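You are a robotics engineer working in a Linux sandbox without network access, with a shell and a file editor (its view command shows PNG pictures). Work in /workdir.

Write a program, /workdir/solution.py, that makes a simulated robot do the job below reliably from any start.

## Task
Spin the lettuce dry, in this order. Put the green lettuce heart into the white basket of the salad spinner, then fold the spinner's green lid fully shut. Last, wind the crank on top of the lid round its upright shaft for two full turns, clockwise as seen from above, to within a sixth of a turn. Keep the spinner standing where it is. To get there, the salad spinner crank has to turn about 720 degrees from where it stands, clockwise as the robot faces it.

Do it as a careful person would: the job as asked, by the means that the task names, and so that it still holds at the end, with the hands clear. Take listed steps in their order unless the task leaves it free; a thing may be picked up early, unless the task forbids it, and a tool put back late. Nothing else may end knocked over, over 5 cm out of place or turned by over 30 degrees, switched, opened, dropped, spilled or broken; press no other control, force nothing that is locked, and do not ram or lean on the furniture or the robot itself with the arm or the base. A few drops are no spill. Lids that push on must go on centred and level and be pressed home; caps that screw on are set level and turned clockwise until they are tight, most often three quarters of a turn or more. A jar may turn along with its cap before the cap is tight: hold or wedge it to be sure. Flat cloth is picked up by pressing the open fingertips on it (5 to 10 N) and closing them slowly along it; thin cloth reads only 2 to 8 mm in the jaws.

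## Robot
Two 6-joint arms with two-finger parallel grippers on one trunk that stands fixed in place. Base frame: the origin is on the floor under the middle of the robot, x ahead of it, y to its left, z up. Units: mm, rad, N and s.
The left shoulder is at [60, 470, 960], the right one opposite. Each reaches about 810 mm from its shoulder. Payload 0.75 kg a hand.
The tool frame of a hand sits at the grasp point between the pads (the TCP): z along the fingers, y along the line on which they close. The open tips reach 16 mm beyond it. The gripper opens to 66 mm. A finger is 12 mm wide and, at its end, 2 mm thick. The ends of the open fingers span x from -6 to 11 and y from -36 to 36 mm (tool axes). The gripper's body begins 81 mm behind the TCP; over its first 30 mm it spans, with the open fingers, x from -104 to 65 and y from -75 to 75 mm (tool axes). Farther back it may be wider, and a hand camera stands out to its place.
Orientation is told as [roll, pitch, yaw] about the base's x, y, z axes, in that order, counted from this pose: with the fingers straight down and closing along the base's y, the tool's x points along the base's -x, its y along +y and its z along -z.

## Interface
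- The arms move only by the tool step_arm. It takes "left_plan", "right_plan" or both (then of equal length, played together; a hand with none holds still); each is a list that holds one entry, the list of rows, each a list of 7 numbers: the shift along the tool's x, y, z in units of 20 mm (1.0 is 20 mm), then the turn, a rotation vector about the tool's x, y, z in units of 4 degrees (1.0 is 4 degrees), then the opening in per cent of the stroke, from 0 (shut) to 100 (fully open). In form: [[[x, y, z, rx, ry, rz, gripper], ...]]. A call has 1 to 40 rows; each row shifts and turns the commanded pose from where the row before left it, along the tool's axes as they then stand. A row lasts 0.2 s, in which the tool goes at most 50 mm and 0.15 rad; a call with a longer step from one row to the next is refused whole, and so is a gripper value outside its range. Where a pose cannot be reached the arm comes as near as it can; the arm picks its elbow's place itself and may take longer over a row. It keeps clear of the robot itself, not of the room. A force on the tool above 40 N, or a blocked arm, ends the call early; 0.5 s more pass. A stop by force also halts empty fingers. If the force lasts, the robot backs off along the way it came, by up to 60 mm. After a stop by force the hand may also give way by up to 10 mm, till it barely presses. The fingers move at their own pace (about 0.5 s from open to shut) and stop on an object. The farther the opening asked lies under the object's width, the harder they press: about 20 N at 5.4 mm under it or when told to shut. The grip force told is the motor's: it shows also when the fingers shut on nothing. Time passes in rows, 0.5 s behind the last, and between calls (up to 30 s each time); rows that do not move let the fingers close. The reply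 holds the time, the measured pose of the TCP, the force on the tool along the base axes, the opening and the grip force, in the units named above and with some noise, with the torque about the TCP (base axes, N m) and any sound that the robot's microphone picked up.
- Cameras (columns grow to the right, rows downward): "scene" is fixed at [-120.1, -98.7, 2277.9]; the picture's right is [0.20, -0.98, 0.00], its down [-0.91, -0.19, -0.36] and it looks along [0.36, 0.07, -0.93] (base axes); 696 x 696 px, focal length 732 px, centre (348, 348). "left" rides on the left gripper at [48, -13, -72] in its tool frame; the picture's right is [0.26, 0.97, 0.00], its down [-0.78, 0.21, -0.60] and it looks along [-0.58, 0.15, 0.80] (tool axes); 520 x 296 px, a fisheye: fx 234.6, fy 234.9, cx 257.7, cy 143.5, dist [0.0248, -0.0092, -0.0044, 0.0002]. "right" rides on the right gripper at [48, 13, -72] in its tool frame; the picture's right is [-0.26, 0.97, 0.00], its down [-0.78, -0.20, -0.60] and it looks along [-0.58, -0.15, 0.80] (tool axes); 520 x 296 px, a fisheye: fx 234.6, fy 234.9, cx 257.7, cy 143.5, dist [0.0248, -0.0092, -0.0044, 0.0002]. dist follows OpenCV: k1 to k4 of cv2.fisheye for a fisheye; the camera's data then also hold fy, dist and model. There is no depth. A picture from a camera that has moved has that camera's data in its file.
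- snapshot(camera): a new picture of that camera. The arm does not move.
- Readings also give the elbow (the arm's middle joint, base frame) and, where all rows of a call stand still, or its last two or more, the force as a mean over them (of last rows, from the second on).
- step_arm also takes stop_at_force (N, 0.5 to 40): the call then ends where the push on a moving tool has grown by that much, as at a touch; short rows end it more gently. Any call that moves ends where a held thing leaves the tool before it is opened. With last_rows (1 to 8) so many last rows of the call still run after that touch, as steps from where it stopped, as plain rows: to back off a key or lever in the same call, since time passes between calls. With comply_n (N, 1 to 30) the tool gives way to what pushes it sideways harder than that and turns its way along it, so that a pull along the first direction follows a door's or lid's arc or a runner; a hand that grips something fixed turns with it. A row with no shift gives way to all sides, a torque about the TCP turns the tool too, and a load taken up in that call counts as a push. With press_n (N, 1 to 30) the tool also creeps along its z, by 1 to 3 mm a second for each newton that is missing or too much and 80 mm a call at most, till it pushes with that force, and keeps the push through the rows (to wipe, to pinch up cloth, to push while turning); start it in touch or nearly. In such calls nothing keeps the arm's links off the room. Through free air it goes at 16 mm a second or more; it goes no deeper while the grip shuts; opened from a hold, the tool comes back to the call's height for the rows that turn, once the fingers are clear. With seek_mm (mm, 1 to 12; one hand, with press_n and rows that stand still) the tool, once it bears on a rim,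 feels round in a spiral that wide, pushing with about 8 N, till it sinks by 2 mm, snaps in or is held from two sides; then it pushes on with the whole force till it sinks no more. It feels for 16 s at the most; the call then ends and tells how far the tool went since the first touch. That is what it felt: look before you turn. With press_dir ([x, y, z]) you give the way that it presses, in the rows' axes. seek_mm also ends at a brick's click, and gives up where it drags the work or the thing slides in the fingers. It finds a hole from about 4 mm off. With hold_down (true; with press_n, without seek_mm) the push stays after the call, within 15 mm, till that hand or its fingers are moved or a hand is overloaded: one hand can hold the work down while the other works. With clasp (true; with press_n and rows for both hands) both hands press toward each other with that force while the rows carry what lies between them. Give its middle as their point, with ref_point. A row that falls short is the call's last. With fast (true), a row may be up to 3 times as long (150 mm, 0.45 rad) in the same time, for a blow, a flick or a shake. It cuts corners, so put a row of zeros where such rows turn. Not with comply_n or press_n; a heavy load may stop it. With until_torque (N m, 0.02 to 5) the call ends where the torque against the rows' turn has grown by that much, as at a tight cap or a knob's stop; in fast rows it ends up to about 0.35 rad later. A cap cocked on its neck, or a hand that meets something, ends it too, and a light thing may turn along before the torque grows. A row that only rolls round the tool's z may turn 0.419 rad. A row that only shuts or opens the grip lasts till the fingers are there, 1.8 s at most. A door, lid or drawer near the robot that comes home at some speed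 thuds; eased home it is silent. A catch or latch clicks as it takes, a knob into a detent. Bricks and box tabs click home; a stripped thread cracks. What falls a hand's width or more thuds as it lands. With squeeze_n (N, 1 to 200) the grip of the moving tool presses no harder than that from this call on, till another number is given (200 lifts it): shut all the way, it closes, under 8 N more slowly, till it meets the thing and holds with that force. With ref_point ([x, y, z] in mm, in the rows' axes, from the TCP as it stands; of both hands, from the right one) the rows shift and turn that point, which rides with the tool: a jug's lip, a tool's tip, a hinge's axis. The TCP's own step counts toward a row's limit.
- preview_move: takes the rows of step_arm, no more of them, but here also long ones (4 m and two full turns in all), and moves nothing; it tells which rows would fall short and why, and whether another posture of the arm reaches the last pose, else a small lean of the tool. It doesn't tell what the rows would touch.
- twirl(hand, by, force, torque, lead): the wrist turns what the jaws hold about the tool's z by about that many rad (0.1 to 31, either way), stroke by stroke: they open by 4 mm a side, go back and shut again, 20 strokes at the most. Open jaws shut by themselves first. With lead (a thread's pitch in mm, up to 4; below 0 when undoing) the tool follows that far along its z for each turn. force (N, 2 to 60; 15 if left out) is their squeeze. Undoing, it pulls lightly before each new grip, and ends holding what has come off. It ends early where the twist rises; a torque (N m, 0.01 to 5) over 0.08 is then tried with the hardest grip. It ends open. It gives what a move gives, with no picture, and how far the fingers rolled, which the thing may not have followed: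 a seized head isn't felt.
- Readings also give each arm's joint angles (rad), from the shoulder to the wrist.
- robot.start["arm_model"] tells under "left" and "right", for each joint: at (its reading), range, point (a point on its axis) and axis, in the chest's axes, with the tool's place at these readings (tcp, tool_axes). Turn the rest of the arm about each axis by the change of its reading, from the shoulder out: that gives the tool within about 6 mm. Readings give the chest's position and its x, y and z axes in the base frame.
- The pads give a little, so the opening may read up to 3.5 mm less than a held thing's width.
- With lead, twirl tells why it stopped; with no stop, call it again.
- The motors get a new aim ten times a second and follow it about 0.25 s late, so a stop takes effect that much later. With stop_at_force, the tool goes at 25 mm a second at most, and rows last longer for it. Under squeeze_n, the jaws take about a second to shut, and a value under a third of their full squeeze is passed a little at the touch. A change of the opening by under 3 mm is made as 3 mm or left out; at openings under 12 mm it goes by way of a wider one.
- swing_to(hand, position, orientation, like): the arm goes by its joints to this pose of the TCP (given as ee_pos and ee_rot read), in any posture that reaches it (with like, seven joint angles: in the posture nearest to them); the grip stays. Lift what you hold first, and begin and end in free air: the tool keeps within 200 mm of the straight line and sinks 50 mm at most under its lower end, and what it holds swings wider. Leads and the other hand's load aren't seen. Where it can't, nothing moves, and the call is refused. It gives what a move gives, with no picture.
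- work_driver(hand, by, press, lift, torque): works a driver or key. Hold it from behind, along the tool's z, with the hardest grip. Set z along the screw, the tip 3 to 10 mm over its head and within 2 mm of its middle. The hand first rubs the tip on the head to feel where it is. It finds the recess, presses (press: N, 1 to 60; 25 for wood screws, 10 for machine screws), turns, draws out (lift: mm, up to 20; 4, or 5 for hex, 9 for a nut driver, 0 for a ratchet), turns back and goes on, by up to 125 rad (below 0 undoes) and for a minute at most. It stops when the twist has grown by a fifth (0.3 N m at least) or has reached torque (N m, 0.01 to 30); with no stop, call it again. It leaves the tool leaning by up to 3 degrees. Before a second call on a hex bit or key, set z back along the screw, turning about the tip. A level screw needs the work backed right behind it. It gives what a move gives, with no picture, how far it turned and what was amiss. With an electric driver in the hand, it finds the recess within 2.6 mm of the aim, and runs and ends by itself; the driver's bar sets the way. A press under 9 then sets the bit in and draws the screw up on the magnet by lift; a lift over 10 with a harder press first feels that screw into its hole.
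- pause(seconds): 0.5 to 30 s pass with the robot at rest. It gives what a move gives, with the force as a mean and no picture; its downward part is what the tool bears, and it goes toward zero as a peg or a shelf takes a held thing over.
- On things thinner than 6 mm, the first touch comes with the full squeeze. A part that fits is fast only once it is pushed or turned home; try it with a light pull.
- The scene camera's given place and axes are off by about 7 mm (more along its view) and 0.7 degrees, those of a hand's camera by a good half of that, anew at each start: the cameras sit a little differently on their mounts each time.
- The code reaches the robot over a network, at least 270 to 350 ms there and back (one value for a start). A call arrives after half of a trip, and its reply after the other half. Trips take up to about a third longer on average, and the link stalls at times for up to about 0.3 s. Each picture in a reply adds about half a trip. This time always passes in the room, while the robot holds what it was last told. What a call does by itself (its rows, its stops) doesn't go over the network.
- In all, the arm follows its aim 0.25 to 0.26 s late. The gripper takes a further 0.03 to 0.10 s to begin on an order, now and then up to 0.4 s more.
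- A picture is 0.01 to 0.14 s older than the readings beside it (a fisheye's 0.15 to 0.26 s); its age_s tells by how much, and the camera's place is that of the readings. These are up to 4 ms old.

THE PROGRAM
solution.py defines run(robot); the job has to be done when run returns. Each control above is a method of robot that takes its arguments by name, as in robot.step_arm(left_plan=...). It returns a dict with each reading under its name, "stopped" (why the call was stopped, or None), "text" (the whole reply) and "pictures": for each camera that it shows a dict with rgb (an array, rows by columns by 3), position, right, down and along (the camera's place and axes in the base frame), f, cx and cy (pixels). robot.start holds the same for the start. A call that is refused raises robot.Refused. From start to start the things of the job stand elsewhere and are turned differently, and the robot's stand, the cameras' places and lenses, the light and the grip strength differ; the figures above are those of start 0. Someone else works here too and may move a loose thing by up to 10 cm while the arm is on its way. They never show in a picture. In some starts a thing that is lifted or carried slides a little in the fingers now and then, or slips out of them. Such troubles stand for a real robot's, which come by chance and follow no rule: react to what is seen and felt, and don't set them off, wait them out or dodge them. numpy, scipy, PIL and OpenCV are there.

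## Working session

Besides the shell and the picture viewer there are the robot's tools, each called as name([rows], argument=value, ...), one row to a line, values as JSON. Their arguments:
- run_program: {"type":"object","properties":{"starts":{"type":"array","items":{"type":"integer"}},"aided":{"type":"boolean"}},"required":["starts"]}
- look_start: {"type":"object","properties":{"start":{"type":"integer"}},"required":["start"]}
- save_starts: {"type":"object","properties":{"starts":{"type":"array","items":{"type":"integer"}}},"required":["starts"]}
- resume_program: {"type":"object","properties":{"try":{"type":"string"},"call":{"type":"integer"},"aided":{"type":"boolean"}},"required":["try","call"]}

Start 0 reads:
time_s: 0.0
left_ee_pos: [300.6, 470.1, 1158.0]
left_ee_rot: [0.002, 0.007, -0.002]
left_ft_force: [0.4, 0.0, -1.1]
left_torque: [0.02, 0.0, -0.03]
left_finger_gap: 65.9
left_finger_force: 0.0
left_joint angles: [0.0, -0.335, 0.0, 1.585, -0.002, 1.901, -0.003]
left_elbow: [18.1, 470.1, 1263.0]
right_ee_pos: [300.1, -470.0, 1158.2]
right_ee_rot: [0.0, 0.007, -0.004]
right_ft_force: [0.0, 0.2, 0.4]
right_torque: [-0.01, 0.01, -0.03]
right_finger_gap: 65.9
right_finger_force: 0.1
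right_joint angles: [0.0, -0.337, 0.0, 1.585, 0.0, 1.901, 0.003]
right_elbow: [16.9, -470.1, 1262.9]
chest position: [0.1, 0.1, 959.9]
chest axes: [[1.0, 0.0, 0.0], [0.0, 1.0, 0.0], [0.0, 0.0, 1.0]]
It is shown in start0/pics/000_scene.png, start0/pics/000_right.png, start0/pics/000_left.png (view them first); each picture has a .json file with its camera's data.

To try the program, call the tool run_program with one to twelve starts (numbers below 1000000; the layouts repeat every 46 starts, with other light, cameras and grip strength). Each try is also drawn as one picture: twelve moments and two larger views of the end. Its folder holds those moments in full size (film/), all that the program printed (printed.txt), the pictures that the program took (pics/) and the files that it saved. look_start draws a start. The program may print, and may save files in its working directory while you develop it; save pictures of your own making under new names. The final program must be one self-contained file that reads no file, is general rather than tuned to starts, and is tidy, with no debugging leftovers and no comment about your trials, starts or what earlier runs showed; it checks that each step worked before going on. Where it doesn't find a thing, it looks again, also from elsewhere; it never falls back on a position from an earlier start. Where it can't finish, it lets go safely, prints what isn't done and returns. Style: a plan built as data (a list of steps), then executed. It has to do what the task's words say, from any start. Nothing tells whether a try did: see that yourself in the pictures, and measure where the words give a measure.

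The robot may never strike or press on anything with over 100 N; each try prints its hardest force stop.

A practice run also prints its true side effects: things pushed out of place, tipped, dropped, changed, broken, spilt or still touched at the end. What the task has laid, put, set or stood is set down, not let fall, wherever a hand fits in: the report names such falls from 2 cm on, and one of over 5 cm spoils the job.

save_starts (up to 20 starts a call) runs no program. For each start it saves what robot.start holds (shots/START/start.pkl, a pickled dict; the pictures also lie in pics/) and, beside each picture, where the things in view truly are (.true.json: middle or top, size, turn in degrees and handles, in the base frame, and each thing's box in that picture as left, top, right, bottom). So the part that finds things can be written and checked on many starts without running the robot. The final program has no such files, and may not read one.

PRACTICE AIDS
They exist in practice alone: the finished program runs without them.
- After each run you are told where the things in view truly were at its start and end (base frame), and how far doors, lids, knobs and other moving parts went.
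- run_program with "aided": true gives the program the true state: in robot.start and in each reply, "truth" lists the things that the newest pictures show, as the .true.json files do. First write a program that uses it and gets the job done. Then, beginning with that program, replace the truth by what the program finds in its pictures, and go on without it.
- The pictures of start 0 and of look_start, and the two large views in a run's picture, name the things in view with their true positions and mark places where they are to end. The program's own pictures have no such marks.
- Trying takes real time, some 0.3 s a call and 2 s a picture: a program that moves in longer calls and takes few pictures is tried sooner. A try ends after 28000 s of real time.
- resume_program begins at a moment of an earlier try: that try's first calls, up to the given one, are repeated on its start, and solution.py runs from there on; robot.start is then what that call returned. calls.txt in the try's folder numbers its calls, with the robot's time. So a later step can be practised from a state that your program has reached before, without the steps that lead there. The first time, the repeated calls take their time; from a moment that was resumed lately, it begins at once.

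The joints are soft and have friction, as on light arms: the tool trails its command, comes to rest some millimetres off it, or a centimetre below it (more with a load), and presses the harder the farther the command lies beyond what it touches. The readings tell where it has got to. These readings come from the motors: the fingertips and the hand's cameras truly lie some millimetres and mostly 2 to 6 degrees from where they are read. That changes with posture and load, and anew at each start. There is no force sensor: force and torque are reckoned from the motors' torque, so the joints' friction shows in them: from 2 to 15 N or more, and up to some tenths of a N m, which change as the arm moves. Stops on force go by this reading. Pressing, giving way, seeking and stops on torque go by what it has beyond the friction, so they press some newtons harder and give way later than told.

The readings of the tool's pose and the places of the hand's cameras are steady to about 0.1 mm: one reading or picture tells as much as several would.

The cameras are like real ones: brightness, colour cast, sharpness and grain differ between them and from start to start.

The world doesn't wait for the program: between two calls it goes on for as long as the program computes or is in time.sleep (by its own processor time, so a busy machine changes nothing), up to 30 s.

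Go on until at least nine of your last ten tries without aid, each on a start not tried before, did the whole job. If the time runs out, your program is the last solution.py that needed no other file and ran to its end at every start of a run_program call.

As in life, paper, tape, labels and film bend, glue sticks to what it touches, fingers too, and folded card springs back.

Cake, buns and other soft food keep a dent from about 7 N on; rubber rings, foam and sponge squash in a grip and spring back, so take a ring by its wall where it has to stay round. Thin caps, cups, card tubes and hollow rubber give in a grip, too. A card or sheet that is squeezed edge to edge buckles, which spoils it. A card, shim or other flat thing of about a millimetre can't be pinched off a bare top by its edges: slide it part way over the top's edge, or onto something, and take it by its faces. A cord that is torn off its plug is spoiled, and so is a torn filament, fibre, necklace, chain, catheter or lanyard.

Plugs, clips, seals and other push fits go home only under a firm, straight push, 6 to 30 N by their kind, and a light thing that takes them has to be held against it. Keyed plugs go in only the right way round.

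```bash
cd /workdir; ls -laR . | head -50; cat start0/pics/*.json; nproc; free -g; python3 -V; pip list 2>/dev/null
```

```text
.:
total 16
drwxr-xr-x  4 agent agent 4096 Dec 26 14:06 .
drwxr-xr-x 22 root  root  4096 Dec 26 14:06 ..
drwxr-xr-x  2 agent agent 4096 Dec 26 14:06 pics
drwxr-xr-x  3 agent agent 4096 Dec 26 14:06 start0

./pics:
total 8
drwxr-xr-x 2 agent agent 4096 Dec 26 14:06 .
drwxr-xr-x 4 agent agent 4096 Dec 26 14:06 ..

./start0:
total 12
drwxr-xr-x 3 agent agent 4096 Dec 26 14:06 .
drwxr-xr-x 4 agent agent 4096 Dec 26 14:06 ..
drwxr-xr-x 2 agent agent 4096 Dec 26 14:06 pics

./start0/pics:
total 1164
drwxr-xr-x 2 agent agent   4096 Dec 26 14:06 .
drwxr-xr-x 3 agent agent   4096 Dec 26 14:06 ..
-rw-r--r-- 1 agent agent    273 Jan  1  1970 000_left.json
-rw-r--r-- 1 agent agent 228529 Jan  1  1970 000_left.png
-rw-r--r-- 1 agent agent    274 Jan  1  1970 000_right.json
-rw-r--r-- 1 agent agent 201731 Jan  1  1970 000_right.png
-rw-r--r-- 1 agent agent    197 Jan  1  1970 000_scene.json
-rw-r--r-- 1 agent agent 735586 Jan  1  1970 000_scene.png
{"position": [251.7, 458.0, 1230.1], "right": [-0.2544, 0.9671, 0.0026], "down": [0.7805, 0.2038, 0.5911], "along": [0.5711, 0.1525, -0.8066], "f": 234.6, "cx": 257.7, "cy": 143.5, "fy": 234.9, "dist": [0.0248, -0.0092, -0.0044, 0.0002], "model": "fisheye", "age_s": 0.189}{"position": [253.1, -456.3, 1230.2], "right": [0.2588, 0.9659, -0.003], "down": [0.7793, -0.207, 0.5916], "along": [0.5708, -0.1555, -0.8062], "f": 234.6, "cx": 257.7, "cy": 143.5, "fy": 234.9, "dist": [0.0248, -0.0092, -0.0044, 0.0002], "model": "fisheye", "age_s": 0.225}{"position": [-120.1, -98.7, 2277.9], "right": [0.2001, -0.9798, 0.0], "down": [-0.9126, -0.1864, -0.3639], "along": [0.3565, 0.0728, -0.9315], "f": 731.5, "cx": 348.0, "cy": 348.0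, "age_s": 0.108}2
               total        used        free      shared  buff/cache   available
Mem:               3           0           3           0           0           3
Swap:              0           0           0
Python 3.13.15
```

View /workdir/start0/pics/000_scene.png

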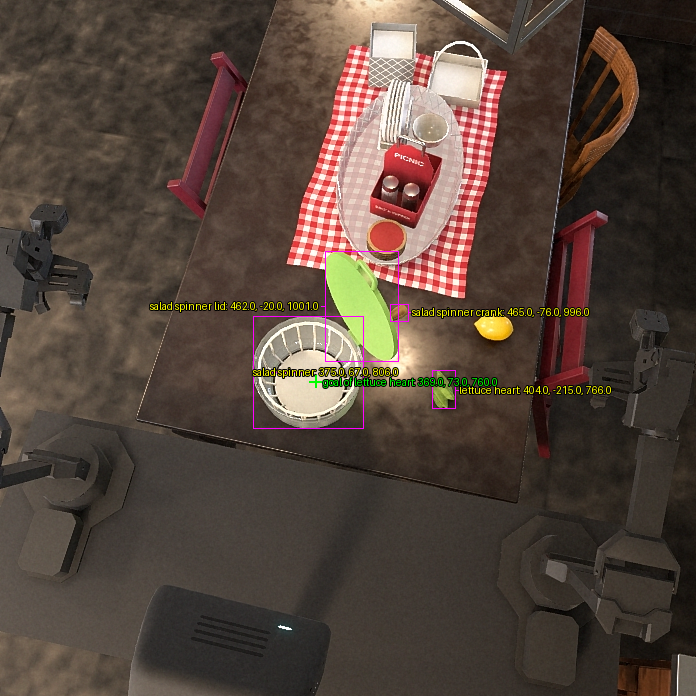

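View /workdir/start0/pics/000_right.png

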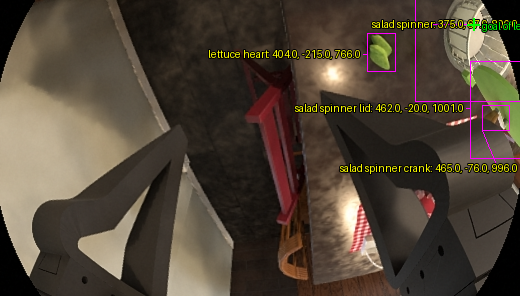

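View /workdir/start0/pics/000_left.png

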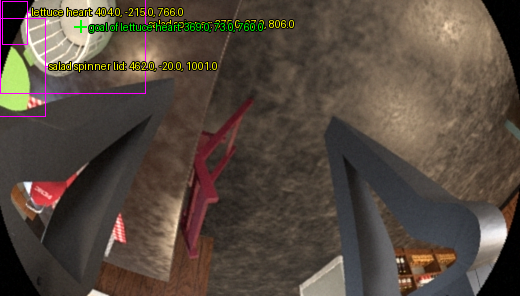

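save_starts(starts=[0,1,2,3,4,5,6,7,8,9,10,11,12,13,14,15,16,17,18,19])

```text
shots/0: start.pkl, pics/000_scene.true.json, pics/000_right.true.json, pics/000_left.true.json
shots/1: start.pkl, pics/000_scene.true.json, pics/000_right.true.json, pics/000_left.true.json
shots/2: start.pkl, pics/000_scene.true.json, pics/000_right.true.json, pics/000_left.true.json
shots/3: start.pkl, pics/000_scene.true.json, pics/000_right.true.json, pics/000_left.true.json
shots/4: start.pkl, pics/000_scene.true.json, pics/000_right.true.json, pics/000_left.true.json
shots/5: start.pkl, pics/000_scene.true.json, pics/000_right.true.json, pics/000_left.true.json
shots/6: start.pkl, pics/000_scene.true.json, pics/000_right.true.json, pics/000_left.true.json
shots/7: start.pkl, pics/000_scene.true.json, pics/000_right.true.json, pics/000_left.true.json
shots/8: start.pkl, pics/000_scene.true.json, pics/000_right.true.json, pics/000_left.true.json
shots/9: start.pkl, pics/000_scene.true.json, pics/000_right.true.json, pics/000_left.true.json
shots/10: start.pkl, pics/000_scene.true.json, pics/000_right.true.json, pics/000_left.true.json
shots/11: start.pkl, pics/000_scene.true.json, pics/000_right.true.json, pics/000_left.true.json
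shots/12: start.pkl, pics/000_scene.true.json, pics/000_right.true.json, pics/000_left.true.json
shots/13: start.pkl, pics/000_scene.true.json, pics/000_right.true.json, pics/000_left.true.json
shots/14: start.pkl, pics/000_scene.true.json, pics/000_right.true.json, pics/000_left.true.json
shots/15: start.pkl, pics/000_scene.true.json, pics/000_right.true.json, pics/000_left.true.json
shots/16: start.pkl, pics/000_scene.true.json, pics/000_right.true.json, pics/000_left.true.json
shots/17: start.pkl, pics/000_scene.true.json, pics/000_right.true.json, pics/000_left.true.json
shots/18: start.pkl, pics/000_scene.true.json, pics/000_right.true.json, pics/000_left.true.json
shots/19: start.pkl, pics/000_scene.true.json, pics/000_right.true.json, pics/000_left.true.json
```

```bash
cd /workdir; ls shots/0 shots/0/pics; cat shots/0/pics/000_scene.true.json; echo; cat shots/1/pics/000_scene.true.json; python3 -c "
import pickle
s=pickle.load(open('shots/0/start.pkl','rb'))
for k,v in s.items():
    if k=='pictures':
        for c,p in v.items(): print(c,{a:(b if a!='rgb' else b.shape) for a,b in p.items()})
    else: print(k,':',v)
"; python3 -c "import cv2,scipy,numpy;print(cv2.__version__,scipy.__version__,numpy.__version__)"; python3 -c "import matplotlib"; python3 -c "import torch"; python3 -c "import sklearn"
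```

```text
shots/0:
pics
start.pkl

shots/0/pics:
000_left.json
000_left.png
000_left.true.json
000_right.json
000_right.png
000_right.true.json
000_scene.json
000_scene.png
000_scene.true.json
{"time_s": 0.0, "things": [{"name": "lettuce heart", "centre": [404.0, -215.0, 766.0], "corners": [[443.0, -211.0, 762.0], [446.0, -198.0, 771.0], [372.0, -211.0, 755.0], [372.0, -232.0, 759.0]], "top_z": 788.0, "box": [432, 370, 455, 408]}, {"name": "salad spinner", "centre": [375.0, 67.0, 806.0], "size": [230.0, 240.0, 112.0], "yaw": -135.0, "tilt": 0, "foot_top_z": [750.0, 862.0], "box": [253, 316, 363, 428]}, {"name": "salad spinner lid", "centre": [462.0, -20.0, 1001.0], "handles": [[468.0, -26.0, 1139.0]], "moves": "turns", "axis": [0.7, 0.71, 0.0], "pivot": [458.0, -15.0, 874.0], "now": 95.0, "shut_open": [0.0, 95.0], "box": [325, 251, 398, 361]}, {"name": "salad spinner crank", "centre": [465.0, -76.0, 996.0], "handles": [[465.0, -93.0, 995.0]], "moves": "turns", "axis": [0.71, -0.7, -0.09], "pivot": [470.0, -28.0, 998.0], "now": 0.0, "shut_open": [0.0, 360.0], "box": [390, 304, 408, 321]}]}
{"time_s": 0.0, "things": [{"name": "lettuce heart", "centre": [454.0, -215.0, 766.0], "corners": [[493.0, -211.0, 762.0], [496.0, -198.0, 771.0], [422.0, -211.0, 755.0], [422.0, -232.0, 759.0]], "top_z": 788.0, "box": [250, 364, 271, 397]}, {"name": "salad spinner", "centre": [561.0, 77.0, 806.0], "size": [230.0, 240.0, 112.0], "yaw": -2.0, "tilt": 0, "foot_top_z": [750.0, 862.0], "box": [330, 372, 436, 478]}, {"name": "salad spinner lid", "centre": [566.0, 200.0, 1001.0], "handles": [[566.0, 209.0, 1139.0]], "moves": "turns", "axis": [-1.0, 0.04, 0.0], "pivot": [566.0, 194.0, 874.0], "now": 95.0, "shut_open": [0.0, 95.0], "box": [436, 362, 481, 486]}, {"name": "salad spinner crank",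 "centre": [606.0, 241.0, 996.0], "handles": [[618.0, 252.0, 995.0]], "moves": "turns", "axis": [0.04, 1.0, -0.09], "pivot": [566.0, 212.0, 998.0], "now": 0.0, "shut_open": [0.0, 360.0], "box": [473, 445, 492, 457]}]}stopped : None
text : time_s: 0.0
left_ee_pos: [300.6, 470.1, 1158.0]
left_ee_rot: [0.002, 0.007, -0.002]
left_ft_force: [0.4, 0.0, -1.1]
left_torque: [0.02, 0.0, -0.03]
left_finger_gap: 65.9
left_finger_force: 0.0
left_joint angles: [0.0, -0.335, 0.0, 1.585, -0.002, 1.901, -0.003]
left_elbow: [18.1, 470.1, 1263.0]
right_ee_pos: [300.1, -470.0, 1158.2]
right_ee_rot: [0.0, 0.007, -0.004]
right_ft_force: [0.0, 0.2, 0.4]
right_torque: [-0.01, 0.01, -0.03]
right_finger_gap: 65.9
right_finger_force: 0.1
right_joint angles: [0.0, -0.337, 0.0, 1.585, 0.0, 1.901, 0.003]
right_elbow: [16.9, -470.1, 1262.9]
chest position: [0.1, 0.1, 959.9]
chest axes: [[1.0, 0.0, 0.0], [0.0, 1.0, 0.0], [0.0, 0.0, 1.0]]
time_s : 0.0
left_ee_pos : [300.6, 470.1, 1158.0]
left_ee_rot : [0.002, 0.007, -0.002]
left_ft_force : [0.4, 0.0, -1.1]
left_torque : [0.02, 0.0, -0.03]
left_finger_gap : 65.9
left_finger_force : 0.0
left_joint angles : [0.0, -0.335, 0.0, 1.585, -0.002, 1.901, -0.003]
left_elbow : [18.1, 470.1, 1263.0]
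right_ee_pos : [300.1, -470.0, 1158.2]
right_ee_rot : [0.0, 0.007, -0.004]
right_ft_force : [0.0, 0.2, 0.4]
right_torque : [-0.01, 0.01, -0.03]
right_finger_gap : 65.9
right_finger_force : 0.1
right_joint angles : [0.0, -0.337, 0.0, 1.585, 0.0, 1.901, 0.003]
right_elbow : [16.9, -470.1, 1262.9]
chest position : [0.1, 0.1, 959.9]
chest axes : [[1.0, 0.0, 0.0], [0.0, 1.0, 0.0], [0.0, 0.0, 1.0]]
scene {'position': array([-120.1,  -98.7, 2277.9]), 'right': array([ 0.2001, -0.9798,  0.    ]), 'down': array([-0.9126, -0.1864, -0.3639]), 'along': array([ 0.3565,  0.0728, -0.9315]), 'f': 731.5, 'cx': 348.0, 'cy': 348.0, 'age_s': 0.108, 'rgb': (696, 696, 3)}
right {'position': array([ 253.1, -456.3, 1230.2]), 'right': array([ 0.2588,  0.9659, -0.003 ]), 'down': array([ 0.7793, -0.207 ,  0.5916]), 'along': array([ 0.5708, -0.1555, -0.8062]), 'f': 234.6, 'cx': 257.7, 'cy': 143.5, 'fy': 234.9, 'dist': array([ 0.0248, -0.0092, -0.0044,  0.0002]), 'model': 'fisheye', 'age_s': 0.225, 'rgb': (296, 520, 3)}
left {'position': array([ 251.7,  458. , 1230.1]), 'right': array([-0.2544,  0.9671,  0.0026]), 'down': array([0.7805, 0.2038, 0.5911]), 'along': array([ 0.5711,  0.1525, -0.8066]), 'f': 234.6, 'cx': 257.7, 'cy': 143.5, 'fy': 234.9, 'dist': array([ 0.0248, -0.0092, -0.0044,  0.0002]), 'model': 'fisheye', 'age_s': 0.189, 'rgb': (296, 520, 3)}
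arm_model : {'left': {'at': [0.0, -0.3351, 0.0, 1.58424, -0.00105, 1.90049, -0.00314], 'range': [[-3.05433, 3.05433], [-1.81514, 1.22173], [0.0, 0.0], [0.03491, 3.10669], [-3.05433, 3.05433], [-1.8326, 2.19911], [-3.05433, 3.05433]], 'point': [[60.0, 470.0, -48.0], [60.0, 470.0, 0.0], [60.0, 470.0, 0.0], [17.6, 470.0, 302.9], [207.3, 470.0, 366.2], [302.2, 470.0, 397.8], [301.3, 470.1, 293.0]], 'axis': [[0.0, 0.0, -1.0], [0.0, 1.0, 0.0], [0.0, 0.0, 0.0], [0.0, 1.0, 0.0], [-0.9487, 0.0, -0.3163], [-0.0003, 1.0, 0.001], [0.0079, -0.001, 1.0]], 'slides': [False, False, False, False, False, False, False], 'tcp': [300.7, 470.2, 198.0], 'tool_axes': [[-1.0, 0.002, 0.0071], [0.002, 1.0, 0.001], [-0.0071, 0.001, -1.0]]}, 'right': {'at': [0.0007, -0.33685, 0.0, 1.58493, -0.00087, 1.90084, 0.00297], 'range': [[-3.05433, 3.05433], [-1.81514, 1.22173], [0.0, 0.0], [0.03491, 3.10669], [-3.05433, 3.05433], [-1.8326, 2.19911], [-3.05433, 3.05433]], 'point': [[60.0, -470.0, -48.1], [60.0, -470.0, 0.0], [60.0, -470.0, 0.0], [17.0, -470.0, 302.8], [206.7, -469.9, 366.2], [301.6, -469.8, 398.0], [300.8, -469.9, 293.2]], 'axis': [[0.0, 0.0, 1.0], [-0.0008, 1.0, 0.0], [0.0, 0.0, 0.0], [-0.0008, 1.0, 0.0], [0.9484, 0.0007, 0.3171], [-0.0005, 1.0, -0.0008], [-0.0074, -0.0008, -1.0]], 'slides': [False, False, False, False, False, False, False], 'tcp': [300.2, -470.0, 198.2], 'tool_axes': [[-1.0, 0.0032, 0.0066], [0.0032, 1.0, -0.0008], [-0.0066, -0.0008, -1.0]]}}
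4.12.0 1.16.1 2.3.5Traceback (most recent call last):
  File "<string>", line 1, in <module>
    import matplotlib
ModuleNotFoundError: No module named 'matplotlib'
Traceback (most recent call last):
  File "<string>", line 1, in <module>
    import torch
ModuleNotFoundError: No module named 'torch'
Traceback (most recent call last):
  File "<string>", line 1, in <module>
    import sklearn
ModuleNotFoundError: No module named 'sklearn'
```

save_starts(starts=[20,21,22,23,24,25,26,27,28,29,30,31,32,33,34,35])

```text
shots/20: start.pkl, pics/000_scene.true.json, pics/000_right.true.json, pics/000_left.true.json
shots/21: start.pkl, pics/000_scene.true.json, pics/000_right.true.json, pics/000_left.true.json
shots/22: start.pkl, pics/000_scene.true.json, pics/000_right.true.json, pics/000_left.true.json
shots/23: start.pkl, pics/000_scene.true.json, pics/000_right.true.json, pics/000_left.true.json
shots/24: start.pkl, pics/000_scene.true.json, pics/000_right.true.json, pics/000_left.true.json
shots/25: start.pkl, pics/000_scene.true.json, pics/000_right.true.json, pics/000_left.true.json
shots/26: start.pkl, pics/000_scene.true.json, pics/000_right.true.json, pics/000_left.true.json
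shots/27: start.pkl, pics/000_scene.true.json, pics/000_right.true.json, pics/000_left.true.json
shots/28: start.pkl, pics/000_scene.true.json, pics/000_right.true.json, pics/000_left.true.json
shots/29: start.pkl, pics/000_scene.true.json, pics/000_right.true.json, pics/000_left.true.json
shots/30: start.pkl, pics/000_scene.true.json, pics/000_right.true.json, pics/000_left.true.json
shots/31: start.pkl, pics/000_scene.true.json, pics/000_right.true.json, pics/000_left.true.json
shots/32: start.pkl, pics/000_scene.true.json, pics/000_right.true.json, pics/000_left.true.json
shots/33: start.pkl, pics/000_scene.true.json, pics/000_right.true.json, pics/000_left.true.json
shots/34: start.pkl, pics/000_scene.true.json, pics/000_right.true.json, pics/000_left.true.json
shots/35: start.pkl, pics/000_scene.true.json, pics/000_right.true.json, pics/000_left.true.json
```

```bash
cd /workdir; mkdir -p dev; cat > dev/mont.py <<'E'
import sys,cv2,numpy as np
def mont(ims,cols,size=None):
    if size: ims=[cv2.resize(i,size,interpolation=cv2.INTER_AREA) for i in ims]
    h=max(i.shape[0] for i in ims); w=max(i.shape[1] for i in ims)
    rows=(len(ims)+cols-1)//cols
    o=np.zeros((rows*h,cols*w,3),np.uint8)
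    for k,i in enumerate(ims):
        r,c=divmod(k,cols); o[r*h:r*h+i.shape[0],c*w:c*w+i.shape[1]]=i
    return o
E
python3 - <<'E'
import sys; sys.path.insert(0,'dev')
from mont import *
import json,pickle
for s in range(20):
    t=json.load(open(f'shots/{s}/pics/000_scene.true.json'))['things']
    st=pickle.load(open(f'shots/{s}/start.pkl','rb'))
    d={x['name']:x for x in t}
    print(s,[ (n,x['centre']) for n,x in d.items() if n not in('salad spinner lid','salad spinner crank')], d['salad spinner']['size'],d['salad spinner']['yaw'],d['salad spinner']['foot_top_z'],d['salad spinner lid']['now'],d.get('salad spinner crank',{}).get('now'), st['pictures']['scene']['position'], st['left_ee_pos'])
for b in range(2):
  ims=[]
  for s in range(b*9+1,b*9+10):
    i=cv2.imread(f'shots/{s}/pics/000_scene.png'); cv2.putText(i,str(s),(5,30),0,1,(0,255,255),2); ims.append(i)
  cv2.imwrite(f'dev/m{b}.jpg',mont(ims,3,(600,600)))
E
```

```text
0 [('lettuce heart', [404.0, -215.0, 766.0]), ('salad spinner', [375.0, 67.0, 806.0])] [230.0, 240.0, 112.0] -135.0 [750.0, 862.0] 95.0 0.0 [-120.1  -98.7 2277.9] [300.6, 470.1, 1158.0]
1 [('lettuce heart', [454.0, -215.0, 766.0]), ('salad spinner', [561.0, 77.0, 806.0])] [230.0, 240.0, 112.0] -2.0 [750.0, 862.0] 95.0 0.0 [ 638.1  -11.4 2021.6] [300.2, 470.2, 1157.6]
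2 [('lettuce heart', [404.0, -415.0, 766.0]), ('salad spinner', [402.0, -94.0, 806.0])] [230.0, 240.0, 112.0] -26.0 [750.0, 862.0] 95.0 0.0 [ 349.7 -176.5 2030. ] [300.3, 469.6, 1158.0]
3 [('lettuce heart', [721.0, -149.0, 766.0]), ('salad spinner', [477.0, -5.0, 806.0])] [230.0, 240.0, 112.0] 56.0 [750.0, 862.0] 95.0 0.0 [ 661.    16.1 1977.6] [300.3, 469.9, 1158.1]
4 [('lettuce heart', [404.0, -215.0, 766.0]), ('salad spinner', [450.0, 59.0, 806.0])] [230.0, 240.0, 112.0] 100.0 [750.0, 862.0] 95.0 0.0 [-107.2  -56.5 2279. ] [300.2, 469.5, 1158.4]
5 [('lettuce heart', [354.0, -365.0, 766.0]), ('salad spinner', [446.0, -67.0, 806.0]), ('lemon', [521.0, -457.0, 779.0])] [230.0, 240.0, 112.0] 11.0 [750.0, 862.0] 95.0 0.0 [ 699.   -93.2 1939.8] [300.3, 470.2, 1158.0]
6 [('lettuce heart', [404.0, -215.0, 766.0]), ('salad spinner', [439.0, 46.0, 806.0])] [230.0, 240.0, 112.0] 101.0 [750.0, 862.0] 95.0 0.0 [ 352.9 -137.5 1984.1] [300.4, 469.7, 1158.5]
7 [('lettuce heart', [454.0, -215.0, 766.0]), ('salad spinner', [533.0, 79.0, 806.0])] [230.0, 240.0, 112.0] -15.0 [750.0, 862.0] 95.0 0.0 [ 628.4   42.3 2007.2] [300.3, 469.8, 1158.5]
8 [('lettuce heart', [454.0, -265.0, 766.0]), ('salad spinner', [346.0, -2.0, 806.0])] [230.0, 240.0, 112.0] 174.0 [750.0, 862.0] 95.0 0.0 [ 403.7   71.8 1985. ] [300.3, 469.8, 1158.0]
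9 [('lettuce heart', [354.0, -215.0, 766.0]), ('salad spinner', [303.0, -32.0, 806.0])] [230.0, 240.0, 112.0] -167.0 [750.0, 862.0] 95.0 0.6 [ 4.1250e+02 -1.6000e+00  1.9843e+03] [300.4, 469.9, 1158.2]
10 [('lettuce heart', [404.0, -215.0, 766.0]), ('salad spinner', [324.0, -12.0, 806.0])] [230.0, 240.0, 112.0] -175.0 [750.0, 862.0] 95.0 0.0 [ 599.    37.5 1929.7] [300.7, 470.7, 1158.2]
11 [('lettuce heart', [354.0, -265.0, 766.0]), ('salad spinner', [369.0, 16.0, 806.0])] [230.0, 240.0, 112.0] -70.0 [750.0, 862.0] 95.0 0.0 [ 299.  -136.3 1987.7] [300.0, 470.0, 1158.3]
12 [('lettuce heart', [404.0, -215.0, 766.0]), ('salad spinner', [455.0, 134.0, 806.0])] [230.0, 240.0, 112.0] -127.0 [750.0, 862.0] 95.0 0.0 [ 344.3   98.4 1995.4] [300.5, 470.0, 1158.4]
13 [('lettuce heart', [404.0, -215.0, 766.0]), ('salad spinner', [384.0, 107.0, 806.0])] [230.0, 240.0, 112.0] 75.0 [750.0, 862.0] 95.0 0.0 [ 641.2  201.4 2272.2] [300.4, 470.3, 1158.1]
14 [('lettuce heart', [404.0, -265.0, 766.0]), ('salad spinner', [369.0, 62.0, 806.0])] [230.0, 240.0, 112.0] -175.0 [750.0, 862.0] 95.0 0.0 [-155.4  246.2 2243.6] [300.1, 470.0, 1157.8]
15 [('lettuce heart', [404.0, -315.0, 766.0]), ('salad spinner', [441.0, -82.0, 806.0])] [230.0, 240.0, 112.0] -3.0 [750.0, 862.0] 95.0 0.0 [ 418.1 -151.7 1989.8] [300.0, 470.0, 1158.0]
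16 [('lettuce heart', [404.0, -215.0, 766.0]), ('salad spinner', [445.0, 93.0, 806.0])] [230.0, 240.0, 112.0] -159.0 [750.0, 862.0] 95.0 0.0 [ 332.1  132.7 1993.2] [300.5, 470.3, 1157.8]
17 [('lettuce heart', [454.0, -215.0, 766.0]), ('salad spinner', [471.0, 112.0, 806.0])] [230.0, 240.0, 112.0] -43.0 [750.0, 862.0] 95.0 0.0 [ 597.  -106.4 1971.4] [300.6, 470.1, 1157.9]
18 [('lettuce heart', [454.0, -215.0, 766.0]), ('salad spinner', [371.0, 23.0, 806.0])] [230.0, 240.0, 112.0] 179.0 [750.0, 862.0] 95.0 0.0 [  77.9  117.3 1967.9] [300.3, 470.5, 1157.9]
19 [('lettuce heart', [354.0, -265.0, 766.0]), ('salad spinner', [365.0, -4.0, 806.0])] [230.0, 240.0, 112.0] -159.0 [750.0, 862.0] 95.0 0.0 [   8.  -153.1 1938. ] [300.5, 469.8, 1158.7]
```

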